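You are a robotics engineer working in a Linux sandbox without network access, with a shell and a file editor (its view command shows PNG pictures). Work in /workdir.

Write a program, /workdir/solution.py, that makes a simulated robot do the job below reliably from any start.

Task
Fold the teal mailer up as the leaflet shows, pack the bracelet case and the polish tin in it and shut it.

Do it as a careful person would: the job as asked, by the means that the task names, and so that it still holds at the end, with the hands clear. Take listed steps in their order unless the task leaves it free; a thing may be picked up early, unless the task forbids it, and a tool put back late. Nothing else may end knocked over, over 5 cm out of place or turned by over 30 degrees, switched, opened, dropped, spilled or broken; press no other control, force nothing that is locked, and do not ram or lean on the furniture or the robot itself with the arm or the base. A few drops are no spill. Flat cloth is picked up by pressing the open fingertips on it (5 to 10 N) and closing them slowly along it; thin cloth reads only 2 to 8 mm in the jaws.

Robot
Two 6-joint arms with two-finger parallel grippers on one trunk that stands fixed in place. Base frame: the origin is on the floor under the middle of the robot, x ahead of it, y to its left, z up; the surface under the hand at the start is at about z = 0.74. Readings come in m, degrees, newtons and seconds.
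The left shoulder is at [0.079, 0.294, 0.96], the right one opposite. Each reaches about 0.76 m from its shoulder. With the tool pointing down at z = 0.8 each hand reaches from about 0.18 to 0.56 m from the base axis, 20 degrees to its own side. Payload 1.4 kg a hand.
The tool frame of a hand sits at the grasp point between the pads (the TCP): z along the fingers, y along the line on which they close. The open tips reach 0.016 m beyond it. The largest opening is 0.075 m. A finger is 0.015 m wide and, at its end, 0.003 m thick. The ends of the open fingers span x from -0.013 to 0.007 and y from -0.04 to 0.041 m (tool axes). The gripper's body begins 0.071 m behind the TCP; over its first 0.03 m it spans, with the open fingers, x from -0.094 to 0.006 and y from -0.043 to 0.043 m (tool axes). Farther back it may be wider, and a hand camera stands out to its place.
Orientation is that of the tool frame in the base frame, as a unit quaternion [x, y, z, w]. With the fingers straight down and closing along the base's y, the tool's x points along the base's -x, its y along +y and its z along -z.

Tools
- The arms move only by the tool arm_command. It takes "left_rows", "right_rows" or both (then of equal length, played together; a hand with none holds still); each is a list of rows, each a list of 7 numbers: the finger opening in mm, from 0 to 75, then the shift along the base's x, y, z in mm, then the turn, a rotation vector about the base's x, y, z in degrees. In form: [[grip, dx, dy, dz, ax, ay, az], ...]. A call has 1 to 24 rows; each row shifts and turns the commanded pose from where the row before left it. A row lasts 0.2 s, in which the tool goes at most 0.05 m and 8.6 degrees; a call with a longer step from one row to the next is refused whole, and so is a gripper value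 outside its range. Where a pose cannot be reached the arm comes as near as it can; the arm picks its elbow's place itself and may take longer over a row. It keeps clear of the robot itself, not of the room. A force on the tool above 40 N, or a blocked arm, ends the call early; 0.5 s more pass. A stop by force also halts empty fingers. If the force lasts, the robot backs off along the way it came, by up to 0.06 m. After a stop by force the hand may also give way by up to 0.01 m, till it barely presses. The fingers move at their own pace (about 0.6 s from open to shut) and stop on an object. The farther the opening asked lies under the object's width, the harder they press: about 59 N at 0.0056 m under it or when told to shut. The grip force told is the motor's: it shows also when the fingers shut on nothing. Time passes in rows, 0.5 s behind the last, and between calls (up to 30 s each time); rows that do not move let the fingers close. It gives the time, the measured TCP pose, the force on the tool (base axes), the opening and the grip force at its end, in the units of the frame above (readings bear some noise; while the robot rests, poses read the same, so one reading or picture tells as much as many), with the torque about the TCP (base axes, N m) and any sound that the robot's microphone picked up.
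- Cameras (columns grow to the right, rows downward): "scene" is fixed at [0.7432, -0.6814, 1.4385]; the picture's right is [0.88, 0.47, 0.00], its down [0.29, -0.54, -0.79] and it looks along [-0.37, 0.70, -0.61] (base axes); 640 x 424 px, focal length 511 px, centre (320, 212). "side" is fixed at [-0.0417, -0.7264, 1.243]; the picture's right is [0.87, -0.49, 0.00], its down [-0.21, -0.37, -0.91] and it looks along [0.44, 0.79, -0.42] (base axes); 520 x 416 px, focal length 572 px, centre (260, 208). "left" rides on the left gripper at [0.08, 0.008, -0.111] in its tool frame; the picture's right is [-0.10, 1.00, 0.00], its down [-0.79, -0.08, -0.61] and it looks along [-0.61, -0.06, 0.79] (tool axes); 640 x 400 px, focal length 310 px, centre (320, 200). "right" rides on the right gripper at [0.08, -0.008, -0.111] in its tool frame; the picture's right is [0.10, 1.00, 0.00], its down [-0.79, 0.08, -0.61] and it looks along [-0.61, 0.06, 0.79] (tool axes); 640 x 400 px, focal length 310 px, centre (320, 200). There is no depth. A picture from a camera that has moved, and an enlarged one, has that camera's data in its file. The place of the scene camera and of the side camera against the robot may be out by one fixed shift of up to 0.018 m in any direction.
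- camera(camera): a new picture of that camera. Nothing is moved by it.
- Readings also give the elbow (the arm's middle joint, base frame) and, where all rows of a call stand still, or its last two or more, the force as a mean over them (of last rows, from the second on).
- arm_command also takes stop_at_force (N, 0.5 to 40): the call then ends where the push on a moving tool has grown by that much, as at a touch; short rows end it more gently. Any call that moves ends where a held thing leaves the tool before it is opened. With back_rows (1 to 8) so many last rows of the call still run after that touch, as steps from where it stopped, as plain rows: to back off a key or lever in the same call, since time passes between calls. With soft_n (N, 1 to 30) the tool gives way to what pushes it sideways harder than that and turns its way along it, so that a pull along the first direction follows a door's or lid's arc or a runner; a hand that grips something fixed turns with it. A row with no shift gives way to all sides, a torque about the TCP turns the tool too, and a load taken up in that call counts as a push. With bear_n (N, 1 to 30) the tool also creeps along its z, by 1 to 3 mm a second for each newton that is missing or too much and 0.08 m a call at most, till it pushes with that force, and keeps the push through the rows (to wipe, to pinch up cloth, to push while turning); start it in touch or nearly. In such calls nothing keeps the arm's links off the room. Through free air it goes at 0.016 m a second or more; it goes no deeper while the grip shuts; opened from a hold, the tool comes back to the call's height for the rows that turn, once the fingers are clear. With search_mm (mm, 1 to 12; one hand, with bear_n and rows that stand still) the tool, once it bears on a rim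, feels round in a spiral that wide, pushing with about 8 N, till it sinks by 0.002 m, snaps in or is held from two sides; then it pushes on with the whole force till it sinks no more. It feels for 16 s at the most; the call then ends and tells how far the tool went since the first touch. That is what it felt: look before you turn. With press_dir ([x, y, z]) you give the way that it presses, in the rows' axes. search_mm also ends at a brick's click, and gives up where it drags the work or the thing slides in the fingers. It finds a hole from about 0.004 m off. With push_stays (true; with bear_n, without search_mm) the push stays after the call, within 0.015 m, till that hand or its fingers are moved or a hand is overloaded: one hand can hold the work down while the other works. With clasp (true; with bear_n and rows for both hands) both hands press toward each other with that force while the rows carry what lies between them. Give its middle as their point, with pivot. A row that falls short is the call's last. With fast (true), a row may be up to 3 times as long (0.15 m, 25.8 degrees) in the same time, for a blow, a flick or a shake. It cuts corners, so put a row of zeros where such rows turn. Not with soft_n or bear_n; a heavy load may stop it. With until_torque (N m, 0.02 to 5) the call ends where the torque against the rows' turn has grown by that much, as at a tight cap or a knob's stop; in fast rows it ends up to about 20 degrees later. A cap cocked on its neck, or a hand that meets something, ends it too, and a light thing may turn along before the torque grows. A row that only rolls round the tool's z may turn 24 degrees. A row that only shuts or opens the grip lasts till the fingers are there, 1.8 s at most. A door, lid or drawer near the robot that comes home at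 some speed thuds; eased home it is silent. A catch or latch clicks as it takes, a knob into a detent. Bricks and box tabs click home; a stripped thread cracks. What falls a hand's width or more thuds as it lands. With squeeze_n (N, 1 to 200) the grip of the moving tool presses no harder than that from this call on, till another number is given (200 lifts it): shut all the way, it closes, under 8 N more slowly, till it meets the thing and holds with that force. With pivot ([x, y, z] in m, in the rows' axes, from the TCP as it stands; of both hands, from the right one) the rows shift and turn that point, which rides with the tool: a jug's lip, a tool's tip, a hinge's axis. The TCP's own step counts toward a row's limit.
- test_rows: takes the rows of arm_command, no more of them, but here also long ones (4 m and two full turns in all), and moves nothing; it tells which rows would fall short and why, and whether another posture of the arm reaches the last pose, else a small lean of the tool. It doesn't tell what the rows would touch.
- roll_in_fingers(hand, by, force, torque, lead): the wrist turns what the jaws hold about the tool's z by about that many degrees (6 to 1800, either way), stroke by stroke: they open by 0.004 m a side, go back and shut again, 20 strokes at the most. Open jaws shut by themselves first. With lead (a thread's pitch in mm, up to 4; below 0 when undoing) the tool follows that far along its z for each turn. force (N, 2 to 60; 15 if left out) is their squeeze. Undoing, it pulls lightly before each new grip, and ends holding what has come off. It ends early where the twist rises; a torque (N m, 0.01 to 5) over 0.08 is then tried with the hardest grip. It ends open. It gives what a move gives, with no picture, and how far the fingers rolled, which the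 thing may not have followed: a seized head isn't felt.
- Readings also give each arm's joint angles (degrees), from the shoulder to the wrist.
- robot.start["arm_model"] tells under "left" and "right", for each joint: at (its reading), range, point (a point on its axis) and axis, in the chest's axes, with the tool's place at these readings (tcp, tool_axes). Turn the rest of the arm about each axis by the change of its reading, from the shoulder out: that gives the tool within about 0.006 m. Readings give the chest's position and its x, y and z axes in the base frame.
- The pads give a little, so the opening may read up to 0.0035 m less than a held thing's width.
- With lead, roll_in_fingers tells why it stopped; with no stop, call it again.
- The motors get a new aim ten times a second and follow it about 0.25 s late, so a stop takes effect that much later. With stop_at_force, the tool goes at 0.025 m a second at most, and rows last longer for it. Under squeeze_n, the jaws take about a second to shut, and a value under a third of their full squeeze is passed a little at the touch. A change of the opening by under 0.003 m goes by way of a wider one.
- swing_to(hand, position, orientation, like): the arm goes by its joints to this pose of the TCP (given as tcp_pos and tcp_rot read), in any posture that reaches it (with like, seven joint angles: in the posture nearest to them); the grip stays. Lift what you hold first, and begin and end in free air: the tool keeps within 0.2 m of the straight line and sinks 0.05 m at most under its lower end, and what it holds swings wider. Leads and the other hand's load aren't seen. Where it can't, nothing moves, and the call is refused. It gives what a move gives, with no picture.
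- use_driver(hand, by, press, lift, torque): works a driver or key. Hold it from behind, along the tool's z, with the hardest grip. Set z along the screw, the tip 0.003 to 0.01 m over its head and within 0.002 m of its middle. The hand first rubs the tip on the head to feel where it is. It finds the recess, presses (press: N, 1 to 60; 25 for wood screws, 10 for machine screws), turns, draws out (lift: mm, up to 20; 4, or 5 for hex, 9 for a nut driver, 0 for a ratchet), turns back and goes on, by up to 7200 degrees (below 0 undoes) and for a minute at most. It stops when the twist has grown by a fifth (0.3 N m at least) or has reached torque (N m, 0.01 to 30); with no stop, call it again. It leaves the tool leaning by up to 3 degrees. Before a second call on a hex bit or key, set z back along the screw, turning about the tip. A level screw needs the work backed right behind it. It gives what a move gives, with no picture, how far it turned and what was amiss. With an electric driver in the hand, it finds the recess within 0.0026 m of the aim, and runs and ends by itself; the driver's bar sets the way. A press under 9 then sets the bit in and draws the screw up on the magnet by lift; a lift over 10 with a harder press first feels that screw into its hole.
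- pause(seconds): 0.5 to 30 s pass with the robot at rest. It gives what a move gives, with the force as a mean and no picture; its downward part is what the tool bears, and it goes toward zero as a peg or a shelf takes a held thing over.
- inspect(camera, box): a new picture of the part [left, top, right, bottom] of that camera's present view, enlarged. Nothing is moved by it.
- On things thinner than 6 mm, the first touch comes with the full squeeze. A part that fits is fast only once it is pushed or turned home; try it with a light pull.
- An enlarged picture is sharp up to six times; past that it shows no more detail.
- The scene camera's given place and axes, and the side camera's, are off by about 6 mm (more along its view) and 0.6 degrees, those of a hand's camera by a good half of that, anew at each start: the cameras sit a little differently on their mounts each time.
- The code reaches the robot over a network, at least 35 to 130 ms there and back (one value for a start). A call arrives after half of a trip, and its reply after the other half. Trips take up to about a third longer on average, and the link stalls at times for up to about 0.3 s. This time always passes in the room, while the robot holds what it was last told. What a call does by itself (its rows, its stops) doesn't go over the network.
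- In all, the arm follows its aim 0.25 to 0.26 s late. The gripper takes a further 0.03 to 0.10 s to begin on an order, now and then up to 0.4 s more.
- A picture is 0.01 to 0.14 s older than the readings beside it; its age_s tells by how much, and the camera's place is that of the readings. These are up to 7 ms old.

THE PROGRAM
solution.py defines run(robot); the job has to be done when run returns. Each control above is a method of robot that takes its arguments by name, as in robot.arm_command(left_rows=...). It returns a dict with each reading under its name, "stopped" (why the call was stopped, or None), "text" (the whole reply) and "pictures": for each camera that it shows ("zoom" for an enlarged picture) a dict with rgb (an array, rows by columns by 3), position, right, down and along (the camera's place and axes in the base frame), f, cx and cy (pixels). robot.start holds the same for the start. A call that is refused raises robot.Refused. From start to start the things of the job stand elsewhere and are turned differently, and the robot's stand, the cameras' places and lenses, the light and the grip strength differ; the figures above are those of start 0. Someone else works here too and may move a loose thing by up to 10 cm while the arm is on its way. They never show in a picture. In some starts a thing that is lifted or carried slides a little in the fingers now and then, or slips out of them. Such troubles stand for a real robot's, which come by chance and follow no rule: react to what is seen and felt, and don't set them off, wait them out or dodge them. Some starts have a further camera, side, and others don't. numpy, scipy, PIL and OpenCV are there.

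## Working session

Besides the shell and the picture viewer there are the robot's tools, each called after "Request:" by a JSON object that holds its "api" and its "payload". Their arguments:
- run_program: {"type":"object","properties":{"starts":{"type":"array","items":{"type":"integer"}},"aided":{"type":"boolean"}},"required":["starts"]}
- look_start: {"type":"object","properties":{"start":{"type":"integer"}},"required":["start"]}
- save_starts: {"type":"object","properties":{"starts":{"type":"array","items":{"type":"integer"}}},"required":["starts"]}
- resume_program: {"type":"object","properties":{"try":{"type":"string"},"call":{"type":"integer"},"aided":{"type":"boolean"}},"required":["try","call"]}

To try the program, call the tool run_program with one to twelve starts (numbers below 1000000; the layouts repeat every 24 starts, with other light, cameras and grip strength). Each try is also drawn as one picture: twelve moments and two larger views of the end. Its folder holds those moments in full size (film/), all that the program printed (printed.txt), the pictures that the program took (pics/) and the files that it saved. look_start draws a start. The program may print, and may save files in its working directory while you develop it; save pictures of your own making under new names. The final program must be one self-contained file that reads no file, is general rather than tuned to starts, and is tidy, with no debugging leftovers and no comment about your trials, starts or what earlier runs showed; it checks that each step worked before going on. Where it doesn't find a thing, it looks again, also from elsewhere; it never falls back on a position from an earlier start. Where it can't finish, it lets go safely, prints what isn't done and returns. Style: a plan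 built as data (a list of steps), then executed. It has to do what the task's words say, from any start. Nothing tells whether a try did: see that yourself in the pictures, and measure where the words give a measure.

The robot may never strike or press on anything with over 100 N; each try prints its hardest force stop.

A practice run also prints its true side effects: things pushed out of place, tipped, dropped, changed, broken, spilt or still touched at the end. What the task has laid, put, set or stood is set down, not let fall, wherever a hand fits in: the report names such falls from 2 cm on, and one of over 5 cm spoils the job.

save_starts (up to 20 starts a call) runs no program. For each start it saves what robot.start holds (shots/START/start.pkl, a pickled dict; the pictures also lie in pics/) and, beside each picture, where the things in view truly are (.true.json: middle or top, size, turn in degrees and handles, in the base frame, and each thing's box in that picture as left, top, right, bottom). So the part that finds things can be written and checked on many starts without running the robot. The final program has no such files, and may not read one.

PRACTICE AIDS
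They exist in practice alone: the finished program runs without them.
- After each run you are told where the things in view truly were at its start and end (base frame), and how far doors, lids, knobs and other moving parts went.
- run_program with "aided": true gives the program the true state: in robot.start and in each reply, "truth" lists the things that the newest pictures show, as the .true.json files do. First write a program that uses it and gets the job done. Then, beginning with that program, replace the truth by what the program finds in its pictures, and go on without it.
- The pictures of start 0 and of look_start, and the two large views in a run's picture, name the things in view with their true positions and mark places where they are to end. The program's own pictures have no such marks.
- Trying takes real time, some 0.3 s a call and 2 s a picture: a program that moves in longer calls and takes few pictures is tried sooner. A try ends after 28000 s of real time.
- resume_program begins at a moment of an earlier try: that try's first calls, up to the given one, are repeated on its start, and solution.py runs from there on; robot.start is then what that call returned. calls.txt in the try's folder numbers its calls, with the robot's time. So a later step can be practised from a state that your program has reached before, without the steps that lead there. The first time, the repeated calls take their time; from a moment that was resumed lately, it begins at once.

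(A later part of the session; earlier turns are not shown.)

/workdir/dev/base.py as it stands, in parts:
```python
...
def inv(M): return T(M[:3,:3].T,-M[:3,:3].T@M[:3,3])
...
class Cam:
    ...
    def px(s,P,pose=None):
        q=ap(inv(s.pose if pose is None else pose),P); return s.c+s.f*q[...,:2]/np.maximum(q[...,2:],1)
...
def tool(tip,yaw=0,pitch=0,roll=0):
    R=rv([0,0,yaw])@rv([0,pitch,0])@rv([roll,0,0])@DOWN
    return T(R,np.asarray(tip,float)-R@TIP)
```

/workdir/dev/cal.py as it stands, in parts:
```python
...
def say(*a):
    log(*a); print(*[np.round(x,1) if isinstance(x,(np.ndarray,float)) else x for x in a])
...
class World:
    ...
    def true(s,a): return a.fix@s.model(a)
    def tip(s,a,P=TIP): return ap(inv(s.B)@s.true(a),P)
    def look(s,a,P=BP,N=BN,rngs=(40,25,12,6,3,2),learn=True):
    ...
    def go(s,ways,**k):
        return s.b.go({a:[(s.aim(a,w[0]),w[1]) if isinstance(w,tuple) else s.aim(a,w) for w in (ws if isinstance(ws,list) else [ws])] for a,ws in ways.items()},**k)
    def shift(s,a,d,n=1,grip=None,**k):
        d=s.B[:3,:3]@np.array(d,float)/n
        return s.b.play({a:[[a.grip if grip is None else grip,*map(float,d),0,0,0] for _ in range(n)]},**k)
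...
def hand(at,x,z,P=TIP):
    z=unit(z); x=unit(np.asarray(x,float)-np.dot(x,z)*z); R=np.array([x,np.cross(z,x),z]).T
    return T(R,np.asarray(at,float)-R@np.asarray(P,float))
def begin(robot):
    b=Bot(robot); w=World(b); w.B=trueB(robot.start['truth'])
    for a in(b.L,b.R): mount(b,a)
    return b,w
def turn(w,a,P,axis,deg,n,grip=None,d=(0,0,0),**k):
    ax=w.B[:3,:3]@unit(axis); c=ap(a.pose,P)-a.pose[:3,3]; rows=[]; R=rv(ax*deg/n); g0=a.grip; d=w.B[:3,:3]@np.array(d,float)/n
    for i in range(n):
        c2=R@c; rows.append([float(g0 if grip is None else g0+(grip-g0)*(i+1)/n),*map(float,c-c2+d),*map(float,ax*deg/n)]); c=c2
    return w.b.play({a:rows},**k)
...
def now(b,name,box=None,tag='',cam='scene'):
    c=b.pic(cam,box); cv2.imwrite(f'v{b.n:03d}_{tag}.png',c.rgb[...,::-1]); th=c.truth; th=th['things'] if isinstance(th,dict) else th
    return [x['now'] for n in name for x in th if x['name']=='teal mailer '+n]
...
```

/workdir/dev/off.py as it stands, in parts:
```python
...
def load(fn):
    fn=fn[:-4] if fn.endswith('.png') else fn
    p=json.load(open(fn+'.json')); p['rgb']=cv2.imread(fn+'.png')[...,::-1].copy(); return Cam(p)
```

View /workdir/pics/m.png

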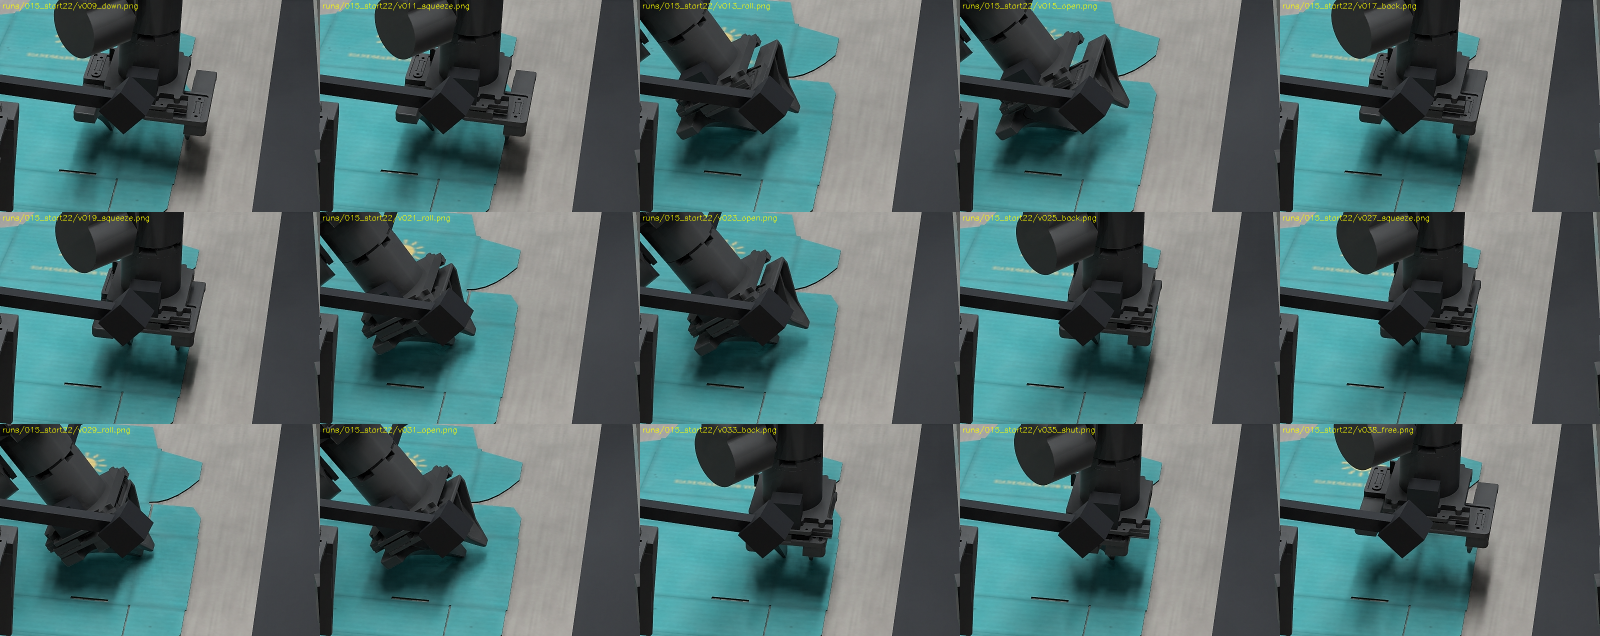

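```bash
cd /workdir; ls dev; ls runs | tail -5
```

```text
a1.py
a2.py
a3.py
a4.py
base.py
cal.pkl
cal.py
e1.py
e2.py
e3.py
e4.py
e5.py
e6.py
e7.py
mk.sh
off.py
vis0.py
011_start0
012_start20
013_start20
014_start20
015_start22
```

```bash
cd /workdir/dev; cat base.py vis0.py cal.py; cat e7.py; cat mk.sh ../v.sh
```

```text
import numpy as np
import cv2
from scipy.spatial.transform import Rotation as Rot
from scipy.optimize import least_squares

def rv(v): return Rot.from_rotvec(np.radians(v)).as_matrix()
def logd(R): return np.degrees(Rot.from_matrix(R).as_rotvec())
def unit(v):
    v=np.asarray(v,float); return v/np.linalg.norm(v)
def T(R=np.eye(3),p=(0,0,0)):
    M=np.eye(4); M[:3,:3]=R; M[:3,3]=p; return M
def inv(M): return T(M[:3,:3].T,-M[:3,:3].T@M[:3,3])
def ap(M,P): return np.asarray(P,float)@M[:3,:3].T+M[:3,3]
DOWN=np.diag([-1.,1,-1])
TIP=np.array([-1.,0,16])
def lerp(A,B,s):
    return T(rv(s*logd(B[:3,:3]@A[:3,:3].T))@A[:3,:3],A[:3,3]+s*(B[:3,3]-A[:3,3]))

class Arm:
    def __init__(s,side,start):
        s.side=side; m=start['arm_model'][side]; k=[0,1,3,4,5,6]
        s.at=np.array(m['at'])[k]; s.range=np.array(m['range'])[k]; s.axis=np.array(m['axis'])[k]
        chest=T(np.array(start['chest axes']).T,np.array(start['chest position'])*1000)
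        s.point=ap(chest,np.array(m['point'])[k]*1000); s.axis=s.axis@chest[:3,:3].T
        s.axis/=np.linalg.norm(s.axis,axis=1)[:,None]
        s.read(start); s.home=s.pose.copy(); s.cmd=s.pose.copy(); s.grip=75.
    def read(s,r):
        n=s.side
        s.pose=T(Rot.from_quat(r[n+'_tcp_rot']).as_matrix(),np.array(r[n+'_tcp_pos'])*1000)
        s.q=np.array(r[n+'_joint angles'])[[0,1,3,4,5,6]]
        s.force=np.array(r.get(n+'_mean force',r[n+'_wrist_force'])); s.width=r[n+'_width']*1000
    def chain(s,q):
        M=np.eye(4); ax=[];pt=[]
        for a,p,d in zip(s.axis,s.point,q-s.at):
            ax.append(M[:3,:3]@a); pt.append(ap(M,p))
            R=cv2.Rodrigues(a*np.radians(d))[0]; M=M@T(R,p-R@p)
        return M@s.home,np.array(ax),np.array(pt)
    def fk(s,q): return s.chain(q)[0]
    def ik(s,G,q=None):
        q=(s.q if q is None else q).copy()
        for _ in range(40):
            M,ax,pt=s.chain(q)
            e=np.r_[G[:3,3]-M[:3,3],200*cv2.Rodrigues(G[:3,:3]@M[:3,:3].T)[0].ravel()]
            if np.abs(e).max()<.05: break
            J=np.c_[np.cross(ax,M[:3,3]-pt),200*ax].T
            d=np.degrees(np.linalg.solve(J.T@J+25*np.eye(6),J.T@e))
            q=q+d*min(1,25/np.abs(d).max())
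        margin=np.minimum(q-s.range[:,0],s.range[:,1]-q).min()
        return q,(margin if np.abs(e).max()<1 else -np.abs(e).max()-50)

class Bot:
    def __init__(s,robot):
        s.r=robot; s.arms={n:Arm(n,robot.start) for n in('left','right')}; s.L=s.arms['left']; s.R=s.arms['right']; s.last=robot.start; s.n=0
    def call(s,name,**k):
        r=getattr(s.r,name)(**k); s.n+=1
        if 'left_tcp_pos' in r:
            s.last=r
            for a in s.arms.values(): a.read(r)
            s.extra=[l for l in r['text'].split('\n') if not l.startswith(('time:','left_','right_','chest ','left joints allow','right joints allow','truth'))]
            if s.extra: print('  [%d]'%s.n,' | '.join(s.extra)[:260])
        return r
    def rows(s,arm,way,step=35,turn=8):
        out=[]; cur=arm.cmd; g=arm.grip
        for w in way:
            G,g2=w if isinstance(w,tuple) else (w,g)
            n=max(1,int(np.ceil(max(np.linalg.norm(G[:3,3]-cur[:3,3])/step,np.linalg.norm(logd(G[:3,:3]@cur[:3,:3].T))/turn))))
            for i in range(n): out.append([float(g+(g2-g)*(i+1)/n),*map(float,(G[:3,3]-cur[:3,3])/n),*map(float,logd(G[:3,:3]@cur[:3,:3].T)/n)])
            cur=G; g=g2
        return out
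    def play(s,rows,**k):
        n=max(len(v) for v in rows.values())
        for a,v in rows.items(): v+= [[v[-1][0],0,0,0,0,0,0]]*(n-len(v))
        for i in range(0,n,24):
            r=s.call('arm_command',**{a.side+'_rows':v[i:i+24] for a,v in rows.items()},**k)
            for a,v in rows.items():
                for w in v[i:i+24]: a.cmd=T(rv(w[4:])@a.cmd[:3,:3],a.cmd[:3,3]+w[1:4]); a.grip=w[0]
            if r['stopped']:
                for a in rows: a.cmd=a.pose.copy()
                return r
        return r
    def go(s,ways,step=35,turn=8,**k):
        return s.play({a:s.rows(a,w if isinstance(w,list) else [w],step,turn) for a,w in ways.items()},**k)
    def pic(s,name,box=None):
        r=s.call('camera',camera=name) if box is None else s.call('inspect',camera=name,box=[int(b) for b in box])
        return Cam(list(r['pictures'].values())[0],r.get('truth'))

class Cam:
    def __init__(s,p,truth=None):
        s.rgb=p['rgb']; s.f=p['f']; s.c=np.array([p['cx'],p['cy']])-.5; s.truth=truth
        U,_,V=np.linalg.svd(np.array([p['right'],p['down'],p['along']],float).T)
        s.pose=T(U@V,np.array(p['position'])*1000)
    def px(s,P,pose=None):
        q=ap(inv(s.pose if pose is None else pose),P); return s.c+s.f*q[...,:2]/np.maximum(q[...,2:],1)
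    def ray(s,px,pose=None):
        px=np.asarray(px,float); return np.concatenate([(px-s.c)/s.f,np.ones(px.shape[:-1]+(1,))],-1)@(s.pose if pose is None else pose)[:3,:3].T
    def hit(s,px,z,pose=None):
        pose=s.pose if pose is None else pose
        d=s.ray(px,pose); return pose[:3,3]+d*((z-pose[2,3])/np.minimum(d[...,2:],-1e-6))

def tool(tip,yaw=0,pitch=0,roll=0):
    R=rv([0,0,yaw])@rv([0,pitch,0])@rv([roll,0,0])@DOWN
    return T(R,np.asarray(tip,float)-R@TIP)
HALF=np.array([(0,-182.6),(32.5,-182.6),(34,-184.7),(63,-184.7),(64.5,-182.6),(81.5,-182.6),(83.5,-121.9),(87.6,-121.9),(131.7,-121.9),(141.6,-103),(141.6,-62.2),(143,-62.2),(143,62.2),(141.6,62.2),(141.6,103),(131.7,121.9),(87.6,121.9),(83,125.8),(93.5,128.4),(102,133.6),(110.7,141.8),(118.4,152.4),(126.8,166.1),(134,182),(134,218.4),(82.3,238.9),(79,243.5),(67.5,292.5),(0,292.5)])
def teal(rgb):
    x=cv2.GaussianBlur(rgb.astype(np.float32),(0,0),.7)
    r,g,b=x[...,0],x[...,1],x[...,2]
    return (np.minimum(g,b*1.1)-r)/(g+25), x.max(2)
def sample(im,px):
    p=px.reshape(-1,2).astype(np.float32); n=len(p); p=np.r_[p,np.zeros((-n%1000,2),np.float32)].reshape(-1,1000,2)
    return cv2.remap(im,p[...,0],p[...,1],cv2.INTER_LINEAR,borderValue=0).ravel()[:n].reshape(px.shape[:-1])
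def outline(half,step=4):
    poly=np.r_[half,half[-2:0:-1]*[-1,1]]; P=[];N=[]
    for a,b in zip(poly,np.roll(poly,-1,0)):
        l=np.linalg.norm(b-a)
        if l<6: continue
        n=int(l/step); t=(np.arange(n)+.5)/n
        P+=list(a+np.outer(t,b-a)); N+=[np.array([b[1]-a[1],a[0]-b[0]])/l]*n
    return np.c_[P,np.full(len(P),.8)],np.c_[N,np.zeros(len(N))]
def edges(cam,C,P,N,rng):
    if not hasattr(cam,'t'): cam.t,cam.v=teal(cam.rgb)
    p=cam.px(P,C); tg=cam.px(P+np.cross(N,[0,0,1]),C)-p; n=np.c_[tg[:,1],-tg[:,0]]; n/=np.linalg.norm(n,axis=1)[:,None]+1e-9
    n*=np.sign(((cam.px(P+N,C)-p)*n).sum(1))[:,None]
    s=np.arange(-rng-4,rng+4.01,.5); X=p[:,None]+s[None,:,None]*n[:,None]
    t=sample(cam.t,X); v=sample(cam.v,X)
    d=t[:,4:-12]-t[:,12:-4]; k=(d-.002*np.abs(s[8:-8])).argmax(1)+8; i=np.arange(len(p))
    hi=t[i,k-7]; lo=t[i,k+7]
    ok=(hi>.17)&(lo<.1)&(v[i,k+7]>.6*v[i,k-7])&(v[i,k+8]>0)
    w=t[i[:,None],k[:,None]+np.arange(-7,8)]
    off=s[k]+(np.clip((w-lo[:,None])/(hi-lo+1e-6)[:,None],0,1).sum(1)-7.5)*.5
    return ok,p+off[:,None]*n,n
def nudge(x,c): return T(np.eye(3),c+x[3:])@T(rv(x[:3]))@T(np.eye(3),-c)
def pnp(cam,C,P,N,rngs=(30,20,10,5,3),prior=(5,20)):
    C0=C; x=np.zeros(6); c=C[:3,3]+150*C[:3,2]
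    for rng in rngs:
        ok,e,n=edges(cam,C,P,N,rng)
        f=lambda x: np.r_[((cam.px(P[ok],nudge(x,c)@C0)-e[ok])*n[ok]).sum(1),x[:3]/prior[0],x[3:]/prior[1]]
        r=least_squares(f,x,loss='cauchy',f_scale=rng/4); x=r.x; C=nudge(x,c)@C0
    return C,ok,e,n,r.fun[:-6]
import pickle
BP,BN=outline(HALF)
LOG=open('log.txt','w')
def log(*a):
    print(*[np.round(x,1) if isinstance(x,(np.ndarray,float)) else x for x in a],file=LOG); LOG.flush()
def say(*a):
    log(*a); print(*[np.round(x,1) if isinstance(x,(np.ndarray,float)) else x for x in a])
def mount(b,a):
    cam=b.pic(a.side,[200,115,440,215]); C=inv(a.pose)@cam.pose; v=cv2.GaussianBlur(cam.rgb.max(2).astype('f'),(0,0),1); tips=[]; pts=[]
    for sg in(-1,1):
        P=np.array([5.5,sg*(a.width/2+1.3),15.6]); p=cam.px(P,C); x0,y0=np.maximum(np.int32(p)-[70,70],0); w=v[y0:y0+170,x0:x0+140]
        m=(w<(np.percentile(w,5)+np.percentile(w,60))/2).astype('u1'); n,l,S,_=cv2.connectedComponentsWithStats(m); m=l==1+S[1:,4].argmax()
        r=np.where(m.any(1))[0][0]; tips.append([x0+np.where(m[r:r+3])[1].mean(),y0+r-.5]); pts.append(P)
    r=least_squares(lambda x:np.r_[(cam.px(pts,T(C[:3,:3],C[:3,3]+x))-tips).ravel()/1.,x/4],np.zeros(3))
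    a.shift=r.x; log('mount',a.side,r.x,r.fun[:4])
class World:
    def __init__(s,b):
        s.b=b; s.obs=[]
        for a in b.arms.values(): a.dq=np.zeros(6); a.fix=np.eye(4); a.shift=np.zeros(3)
    def model(s,a,q=None,pose=None,dq=None):
        q=a.q if q is None else q
        return a.fk(q+(a.dq if dq is None else dq))@inv(a.fk(q))@(a.pose if pose is None else pose)
    def true(s,a): return a.fix@s.model(a)
    def tip(s,a,P=TIP): return ap(inv(s.B)@s.true(a),P)
    def look(s,a,P=BP,N=BN,rngs=(40,25,12,6,3,2),learn=True):
        cam=s.b.pic(a.side); K=inv(a.pose)@cam.pose; K[:3,3]+=a.shift
        C,ok,e,n,res=pnp(cam,inv(s.B)@s.true(a)@K,P,N,rngs)
        M=C@inv(K); log('look',a.side,ok.sum(),float(np.median(abs(res))),ap(M,TIP)-s.tip(a),logd((s.B@M)[:3,:3]@s.true(a)[:3,:3].T))
        if learn:
            s.obs.append((a,a.q,a.pose,s.B@M))
            def f(x):
                r=[x/3]
                for aa,q,pose,G in s.obs:
                    if aa is a: t=s.model(a,q,pose,x); r+=[(ap(t,TIP)-ap(G,TIP))/1.5,logd(t[:3,:3]@G[:3,:3].T)/.4]
                return np.concatenate(r)
            a.dq=least_squares(f,a.dq).x
        a.fix=s.B@M@inv(s.model(a))
    def aim(s,a,G):
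        G=inv(a.fix)@s.B@G; q,m=a.ik(G,a.q+a.dq)
        if m<0: say('UNREACHABLE',a.side,ap(G,TIP),q,m)
        return a.fk(q-a.dq)@inv(a.fk(q))@G
    def go(s,ways,**k):
        return s.b.go({a:[(s.aim(a,w[0]),w[1]) if isinstance(w,tuple) else s.aim(a,w) for w in (ws if isinstance(ws,list) else [ws])] for a,ws in ways.items()},**k)
    def shift(s,a,d,n=1,grip=None,**k):
        d=s.B[:3,:3]@np.array(d,float)/n
        return s.b.play({a:[[a.grip if grip is None else grip,*map(float,d),0,0,0] for _ in range(n)]},**k)
    def angles(s,tag='',cam='scene',zoom=None):
        if zoom is not None:
            p=Cam(s.b.r.start['pictures'][cam]).px(ap(s.B,zoom[:3])); w=zoom[3]
            c=s.b.pic(cam,[max(0,p[0]-w),max(0,p[1]-w*.66),min(640 if cam=='scene' else 520,p[0]+w),min(416,p[1]+w*.66)])
        else: c=s.b.pic(cam)
        t=c.truth; t=t['things'] if isinstance(t,dict) else t
        cv2.imwrite(f'v{s.b.n:03d}_{tag}.png',c.rgb[...,::-1])
        out={''.join(w[0] for w in x['name'].split()[2:]) if x['name'].count(' ')>2 else x['name'][12:]:round(x['now']) for x in t if 'now' in x and abs(x['now'])>.6}
        m=[x for x in t if x['name']=='teal mailer']
        say(s.b.n,tag,out,(ap(inv(s.B),np.array(m[0]['centre'])*1000).round(0),m[0]['yaw'],m[0]['tilt']) if m else '')
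def trueB(t):
    t=t['things'] if isinstance(t,dict) else t
    D={x['name']:x for x in t}; c=np.array(D['teal mailer']['centre'])*1000
    yaw=D['teal mailer']['yaw']
    return T(rv([0,0,yaw]),[c[0],c[1],740.8])
def hand(at,x,z,P=TIP):
    z=unit(z); x=unit(np.asarray(x,float)-np.dot(x,z)*z); R=np.array([x,np.cross(z,x),z]).T
    return T(R,np.asarray(at,float)-R@np.asarray(P,float))
def begin(robot):
    b=Bot(robot); w=World(b); w.B=trueB(robot.start['truth'])
    for a in(b.L,b.R): mount(b,a)
    return b,w
def turn(w,a,P,axis,deg,n,grip=None,d=(0,0,0),**k):
    ax=w.B[:3,:3]@unit(axis); c=ap(a.pose,P)-a.pose[:3,3]; rows=[]; R=rv(ax*deg/n); g0=a.grip; d=w.B[:3,:3]@np.array(d,float)/n
    for i in range(n):
        c2=R@c; rows.append([float(g0 if grip is None else g0+(grip-g0)*(i+1)/n),*map(float,c-c2+d),*map(float,ax*deg/n)]); c=c2
    return w.b.play({a:rows},**k)
def natural(w,a,at,tilt=20,spin=0):
    p=ap(w.B,at); d=p-a.point[0]; az=np.degrees(np.arctan2(d[1],d[0]))
    R=rv([0,0,az])@rv([0,-tilt,0])@rv([0,0,spin])@DOWN
    return inv(w.B)@T(R,p-R@TIP)
def now(b,name,box=None,tag='',cam='scene'):
    c=b.pic(cam,box); cv2.imwrite(f'v{b.n:03d}_{tag}.png',c.rgb[...,::-1]); th=c.truth; th=th['things'] if isinstance(th,dict) else th
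    return [x['now'] for n in name for x in th if x['name']=='teal mailer '+n]
def zbox(w,P,half,cam='scene'):
    p=Cam(w.b.r.start['pictures'][cam]).px(ap(w.B,P)); return [max(0,p[0]-half),max(0,p[1]-half*.66),min(640 if cam=='scene' else 520,p[0]+half),min(416,p[1]+half*.66)]
def run(robot):
    b,w=begin(robot); L,R=b.L,b.R; a=R
    b.go({R:tool((380,-130,840),50,-10,0),L:tool((330,350,930))})
    w.look(a)
    # near side u=+86, tool x=+v -> y = z x x = (0,0,-1)x(0,1,0)=(1,0,0): outer finger is +y
    O=lambda:(0,a.width/2,16); I=lambda:(0,-a.width/2-1.5,16)
    S=lambda z:hand((146.5,20,z),(0,1,0),(-.02,0,-1),(0,37.5,16))
    def st(t):
        say(t,w.tip(a,O()),w.tip(a,I()),a.force,a.width,b.last[a.side+'_grasp_force'],now(b,['right side','right back ear'],zbox(w,(100,20,30),70),t))
    w.go({a:(S(40),75)}); w.look(a)
    w.go({a:S(6)})
    w.shift(a,(0,0,-35),4); st('down')
    for k in range(3):
        w.shift(a,(0,0,0),4,grip=5,squeeze_n=4); st('squeeze')
        turn(w,a,I(),(0,-1,0),36,6); st('roll')
        g=a.width; w.shift(a,(0,0,0),3,grip=min(75,g+12),squeeze_n=200,); st('open')
        turn(w,a,I(),(0,1,0),36,6); st('back')
    w.shift(a,(0,0,0),8,grip=0,squeeze_n=10); st('shut')
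    w.shift(a,(0,0,35),3); w.shift(a,(0,0,0),3,grip=75); st('free')
#!/bin/bash
cd /workdir/dev; cat "$@" > ../solution.py; python3 -m py_compile ../solution.py
#!/bin/bash
# montage of v*.png of last run: v.sh cols scale [glob] [rundir]
cd /workdir; d=${4:-$(ls -d runs/*|tail -1)}; python3 montage.py pics/m.png ${1:-3} ${2:-0.7} $(ls $d/v${3:-*}.png)
```

View /workdir/start0/pics/000_scene.png

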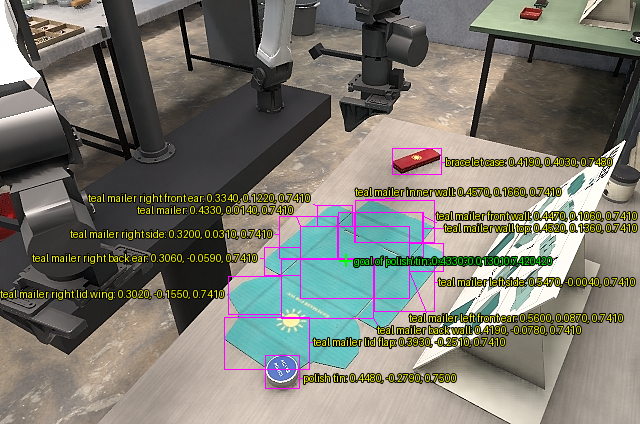

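```bash
cd /workdir; ls pics; ls shots/5 shots/5/pics; python3 -c "
import json
d=json.load(open('shots/5/pics/000_scene.true.json'))
t=d['things'] if isinstance(d,dict) else d
for x in t: print(x)
"; cat dev/off.py
```

```text
m.png
m2.png
shots/5:
pics
start.pkl

shots/5/pics:
000_left.json
000_left.png
000_left.true.json
000_right.json
000_right.png
000_right.true.json
000_scene.json
000_scene.png
000_scene.true.json
000_side.json
000_side.png
000_side.true.json
{'name': 'teal mailer', 'centre': [0.37, 0.046, 0.741], 'size': [0.172, 0.129, 0.002], 'yaw': -3.0, 'tilt': 0, 'foot_top_z': [0.74, 0.742], 'box': [224, 251, 328, 341]}
{'name': 'bracelet case', 'centre': [0.614, 0.385, 0.748], 'size': [0.125, 0.042, 0.017], 'yaw': 66.0, 'tilt': 0, 'foot_top_z': [0.74, 0.757], 'box': [258, 127, 282, 164]}
{'name': 'teal mailer inside', 'top': [0.37, 0.047, 0.742], 'size': [0.146, 0.096], 'yaw': -3.0}
{'name': 'polish tin', 'centre': [0.549, -0.308, 0.748], 'size': [0.052, 0.052, 0.017], 'yaw': 100.0, 'tilt': 0, 'foot_top_z': [0.74, 0.757], 'box': [455, 346, 485, 375]}
{'name': 'teal mailer back wall', 'centre': [0.374, 0.139, 0.741], 'moves': 'turns', 'axis': [1.0, -0.05, 0.0], 'pivot': [0.373, 0.11, 0.741], 'now': -0.0, 'shut_open': [90.0, 0.0], 'box': [209, 234, 290, 295]}
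{'name': 'teal mailer lid', 'centre': [0.378, 0.228, 0.741], 'moves': 'turns', 'axis': [1.0, -0.05, 0.0], 'pivot': [0.376, 0.167, 0.741], 'now': 0.0, 'shut_open': [90.0, 0.0], 'box': [181, 204, 274, 275]}
{'name': 'teal mailer left back ear', 'centre': [0.26, 0.143, 0.741], 'handles': [[0.273, 0.165, 0.741]], 'moves': 'turns', 'axis': [1.0, -0.05, 0.0], 'pivot': [0.258, 0.113, 0.741], 'now': 0.0, 'shut_open': [90.0, 0.0], 'box': [190, 276, 223, 311]}
{'name': 'teal mailer left lid wing', 'centre': [0.275, 0.237, 0.741], 'handles': [[0.255, 0.252, 0.741]], 'moves': 'turns', 'axis': [0.05, 1.0, 0.0], 'pivot': [0.296, 0.233, 0.741], 'now': 0.0, 'shut_open': [90.0, 0.0], 'box': [166, 240, 209, 276]}
{'name': 'teal mailer right back ear', 'centre': [0.488, 0.132, 0.741], 'handles': [[0.485, 0.155, 0.741]], 'moves': 'turns', 'axis': [1.0, -0.05, 0.0], 'pivot': [0.488, 0.103, 0.741], 'now': 0.0, 'shut_open': [90.0, 0.0], 'box': [276, 224, 311, 251]}
{'name': 'teal mailer right lid wing', 'centre': [0.482, 0.227, 0.741], 'handles': [[0.504, 0.241, 0.741]], 'moves': 'turns', 'axis': [-0.05, -1.0, 0.0], 'pivot': [0.461, 0.225, 0.741], 'now': 0.0, 'shut_open': [90.0, 0.0], 'box': [246, 198, 278, 233]}
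{'name': 'teal mailer lid flap', 'centre': [0.382, 0.314, 0.741], 'handles': [[0.383, 0.331, 0.741]], 'moves': 'turns', 'axis': [1.0, -0.05, 0.0], 'pivot': [0.381, 0.289, 0.741], 'now': -0.0, 'shut_open': [90.0, 0.0], 'box': [176, 192, 232, 237]}
{'name': 'teal mailer left side', 'centre': [0.256, 0.051, 0.741], 'moves': 'turns', 'axis': [0.05, 1.0, 0.0], 'pivot': [0.284, 0.05, 0.741], 'now': -0.0, 'shut_open': [90.0, 0.0], 'box': [200, 296, 259, 358]}
{'name': 'teal mailer right side', 'centre': [0.484, 0.041, 0.741], 'moves': 'turns', 'axis': [-0.05, -1.0, 0.0], 'pivot': [0.456, 0.042, 0.741], 'now': -0.0, 'shut_open': [90.0, 0.0], 'box': [291, 238, 349, 291]}
{'name': 'teal mailer front wall', 'centre': [0.366, -0.047, 0.741], 'moves': 'turns', 'axis': [-1.0, 0.05, 0.0], 'pivot': [0.367, -0.019, 0.741], 'now': -0.0, 'shut_open': [90.0, 0.0], 'box': [260, 291, 347, 364]}
{'name': 'teal mailer left front ear', 'centre': [0.252, -0.04, 0.741], 'handles': [[0.262, -0.063, 0.741]], 'moves': 'turns', 'axis': [-1.0, 0.05, 0.0], 'pivot': [0.252, -0.011, 0.741], 'now': -0.0, 'shut_open': [90.0, 0.0], 'box': [235, 341, 277, 379]}
{'name': 'teal mailer wall top', 'centre': [0.364, -0.078, 0.741], 'moves': 'turns', 'axis': [-1.0, 0.05, 0.0], 'pivot': [0.364, -0.076, 0.741], 'now': -0.0, 'shut_open': [90.0, 0.0], 'box': [278, 312, 347, 364]}
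import json,pickle,glob,sys
np.set_printoptions(precision=1,suppress=True,linewidth=200)
def load(fn):
    fn=fn[:-4] if fn.endswith('.png') else fn
    p=json.load(open(fn+'.json')); p['rgb']=cv2.imread(fn+'.png')[...,::-1].copy(); return Cam(p)
```

```bash
cd /workdir; python3 -c "
import json,glob
for s in range(24):
    D={}
    for f in glob.glob(f'shots/{s}/pics/*.true.json'):
        d=json.load(open(f)); t=d['things'] if isinstance(d,dict) else d
        for x in t: D[x['name']]=x
    m=D.get('teal mailer',{}); c=D.get('bracelet case',{}); t=D.get('polish tin',{})
    j=json.load(open(f'shots/{s}/pics/000_scene.json'))
    print(s,m.get('centre',[0,0])[:2],m.get('yaw'),'case',c.get('centre',[0,0])[:2],c.get('yaw'),'tin',t.get('centre',[0,0])[:2],'cam',[round(v,2) for v in j['position']],'side' if glob.glob(f'shots/{s}/pics/*side*') else '')
"; cat dev/e6.py
```

```text
0 [0.433, 0.014] 171.0 case [0.419, 0.403] 59.0 tin [0.448, -0.279] cam [0.74, -0.68, 1.44] side
1 [0.475, -0.143] 146.0 case [0.651, 0.157] -69.0 tin [0.382, -0.392] cam [-0.17, -1.28, 1.81] side
2 [0.498, 0.006] 172.0 case [0.462, 0.305] 80.0 tin [0.323, -0.316] cam [-0.18, -1.23, 1.78] side
3 [0.488, -0.144] 168.0 case [0.516, 0.311] -57.0 tin [0.368, -0.356] cam [0.36, -0.64, 1.59] side
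4 [0.482, 0.081] 165.0 case [0.533, 0.311] -148.0 tin [0.366, -0.295] cam [-0.22, -0.33, 1.36] side
5 [0.37, 0.046] -3.0 case [0.614, 0.385] 66.0 tin [0.549, -0.308] cam [0.08, -0.42, 1.68] side
6 [0.503, 0.014] 158.0 case [0.576, 0.343] 15.0 tin [0.442, -0.44] cam [0.32, -0.57, 1.69] side
7 [0.482, -0.027] 160.0 case [0.528, 0.293] -37.0 tin [0.57, -0.374] cam [0.03, -0.39, 1.67] side
8 [0.421, 0.046] 167.0 case [0.548, 0.357] -2.0 tin [0.363, -0.313] cam [0.21, 0.75, 1.34] side
9 [0.504, -0.074] 18.0 case [0.656, 0.294] 42.0 tin [0.496, -0.424] cam [0.36, -0.81, 1.46] side
10 [0.444, 0.077] -164.0 case [0.458, 0.427] -10.0 tin [0.344, -0.245] cam [0.05, -0.95, 1.52] side
11 [0.44, 0.057] 152.0 case [0.532, 0.421] 91.0 tin [0.422, -0.312] cam [0.16, -1.12, 2.11] side
12 [0.465, -0.106] -22.0 case [0.559, 0.333] -121.0 tin [0.396, -0.386] cam [0.66, 0.97, 1.64] side
13 [0.457, 0.171] 147.0 case [0.523, 0.462] -21.0 tin [0.417, -0.217] cam [0.69, -0.49, 1.45] side
14 [0.472, 0.066] -159.0 case [0.441, 0.301] 9.0 tin [0.437, -0.324] cam [0.31, -0.97, 1.67] side
15 [0.464, -0.172] 0.0 case [0.431, 0.302] -16.0 tin [0.495, -0.39] cam [-0.03, 0.44, 1.61] side
16 [0.415, 0.028] 149.0 case [0.403, 0.366] -160.0 tin [0.492, -0.329] cam [0.83, -0.62, 1.41] side
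17 [0.461, -0.088] 179.0 case [0.386, 0.277] -88.0 tin [0.333, -0.488] cam [0.16, -1.14, 1.69] side
18 [0.34, 0.12] 167.0 case [0.352, 0.353] 166.0 tin [0.365, -0.271] cam [0.7, -0.42, 1.48] side
19 [0.336, -0.018] 28.0 case [0.529, 0.441] -48.0 tin [0.295, -0.328] cam [0.16, -0.97, 1.68] side
20 [0.469, 0.075] 174.0 case [0.567, 0.364] 168.0 tin [0.384, -0.29] cam [0.38, 0.74, 1.56] side
21 [0.383, -0.03] -144.0 case [0.354, 0.333] -7.0 tin [0.476, -0.294] cam [0.29, -0.65, 1.56] side
22 [0.39, -0.061] -179.0 case [0.285, 0.264] -115.0 tin [0.242, -0.418] cam [0.14, 1.03, 1.51] side
23 [0.421, -0.035] 151.0 case [0.535, 0.297] -132.0 tin [0.511, -0.408] cam [0.71, -0.73, 1.42] side
def run(robot):
    b=Bot(robot); L,R=b.L,b.R
    r=b.go({L:tool((380,250,800),-60,0,0),R:(tool((380,-50,770),0,0,0),0)})
    def probe(tag,G0,d,grip=0):
        rows=[[grip,*map(float,G0[:3,3]-L.cmd[:3,3]),*map(float,logd(G0[:3,:3]@L.cmd[:3,:3].T))]]+[[grip,*d,0,0,0]]*23
        t=robot.test_rows(left_rows=rows)['text']; print(tag,t[:330])
    probe('yaw0 vs yaw0, from dy=230 step10',tool((380,180,770),0),(0,-10,0))
    probe('yaw-90',tool((380,200,770),-90),(0,-10,0))
    probe('yaw0 roll-30',tool((380,180,770),0,0,-30),(0,-10,0))
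    b.go({R:tool((380,-50,770),0,0,30)})
    probe('both roll30',tool((380,180,770),0,0,-30),(0,-10,0))
    probe('both roll30 open',tool((380,180,770),0,0,-30),(0,-10,0),75)
    probe('R roll30 L0',tool((380,180,770),0,0,0),(0,-10,0))
    r=b.go({L:(tool((380,130,770),0,0,-30),0)})
    r=b.go({L:tool((380,-40,770),0,0,-30)},step=10); print(L.pose[:3,3],R.pose[:3,3]); print(r['text'][-500:])
    c=b.pic('scene'); cv2.imwrite('v1.png',c.rgb[...,::-1])
    b.go({L:tool((380,200,770),0,0,0)}); 
```

```bash
cd /workdir/dev; cat >> cal.py <<'EOF'
def peek(w,a,P,half,tag,names=()):
    C=inv(w.B)@w.true(a)@a.K; c=Cam(w.b.r.start['pictures'][a.side]); p=np.clip(c.px(P,C),[half,half*.625],[640-half,400-half*.625])
    return now(w.b,names,[p[0]-half,p[1]-half*.625,p[0]+half,p[1]+half*.625],tag,a.side)
EOF
sed -i 's/    a.shift=r.x; log/    a.shift=r.x; a.K=T(C[:3,:3],C[:3,3]+r.x); log/' cal.py
cat > e8.py <<'EOF'
def run(robot):
    b,w=begin(robot); L,R=b.L,b.R; a=R
    b.go({R:tool((380,-130,840),50,-10,0),L:tool((330,200,900),-50,0,0)})
    w.look(a); w.look(L)
    O=lambda:(0,a.width/2,16); I=lambda:(0,-a.width/2-1.5,16)
    S=lambda z:hand((146.5,20,z),(0,1,0),(-.02,0,-1),(0,37.5,16))
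    w.go({a:(S(40),75),L:hand((105,-130,20),(.15,-1,0),(0,.6,-1))}); w.look(a)
    def st(t):
        say(t,w.tip(a,O()),w.tip(a,I()),a.force,a.width,b.last[a.side+'_grasp_force'],peek(w,L,(112,20,18),75,t,['right side']))
    w.go({a:S(6)})
    w.shift(a,(0,0,-32),4); st('down')
    w.shift(a,(0,0,0),4,grip=71,squeeze_n=200); st('g71')
    w.shift(a,(0,0,0),4,grip=5,squeeze_n=9); st('sq')
    for k in range(6):
        turn(w,a,I(),(0,-1,0),7,2); st('roll%d'%k)
    g=a.width; w.shift(a,(0,0,0),3,grip=75,squeeze_n=200,); st('open')
    turn(w,a,I(),(0,1,0),42,6); st('back')
    w.shift(a,(0,0,40),3); st('free')
EOF
./mk.sh base.py vis0.py cal.py e8.py
```

```text
(no output)
```

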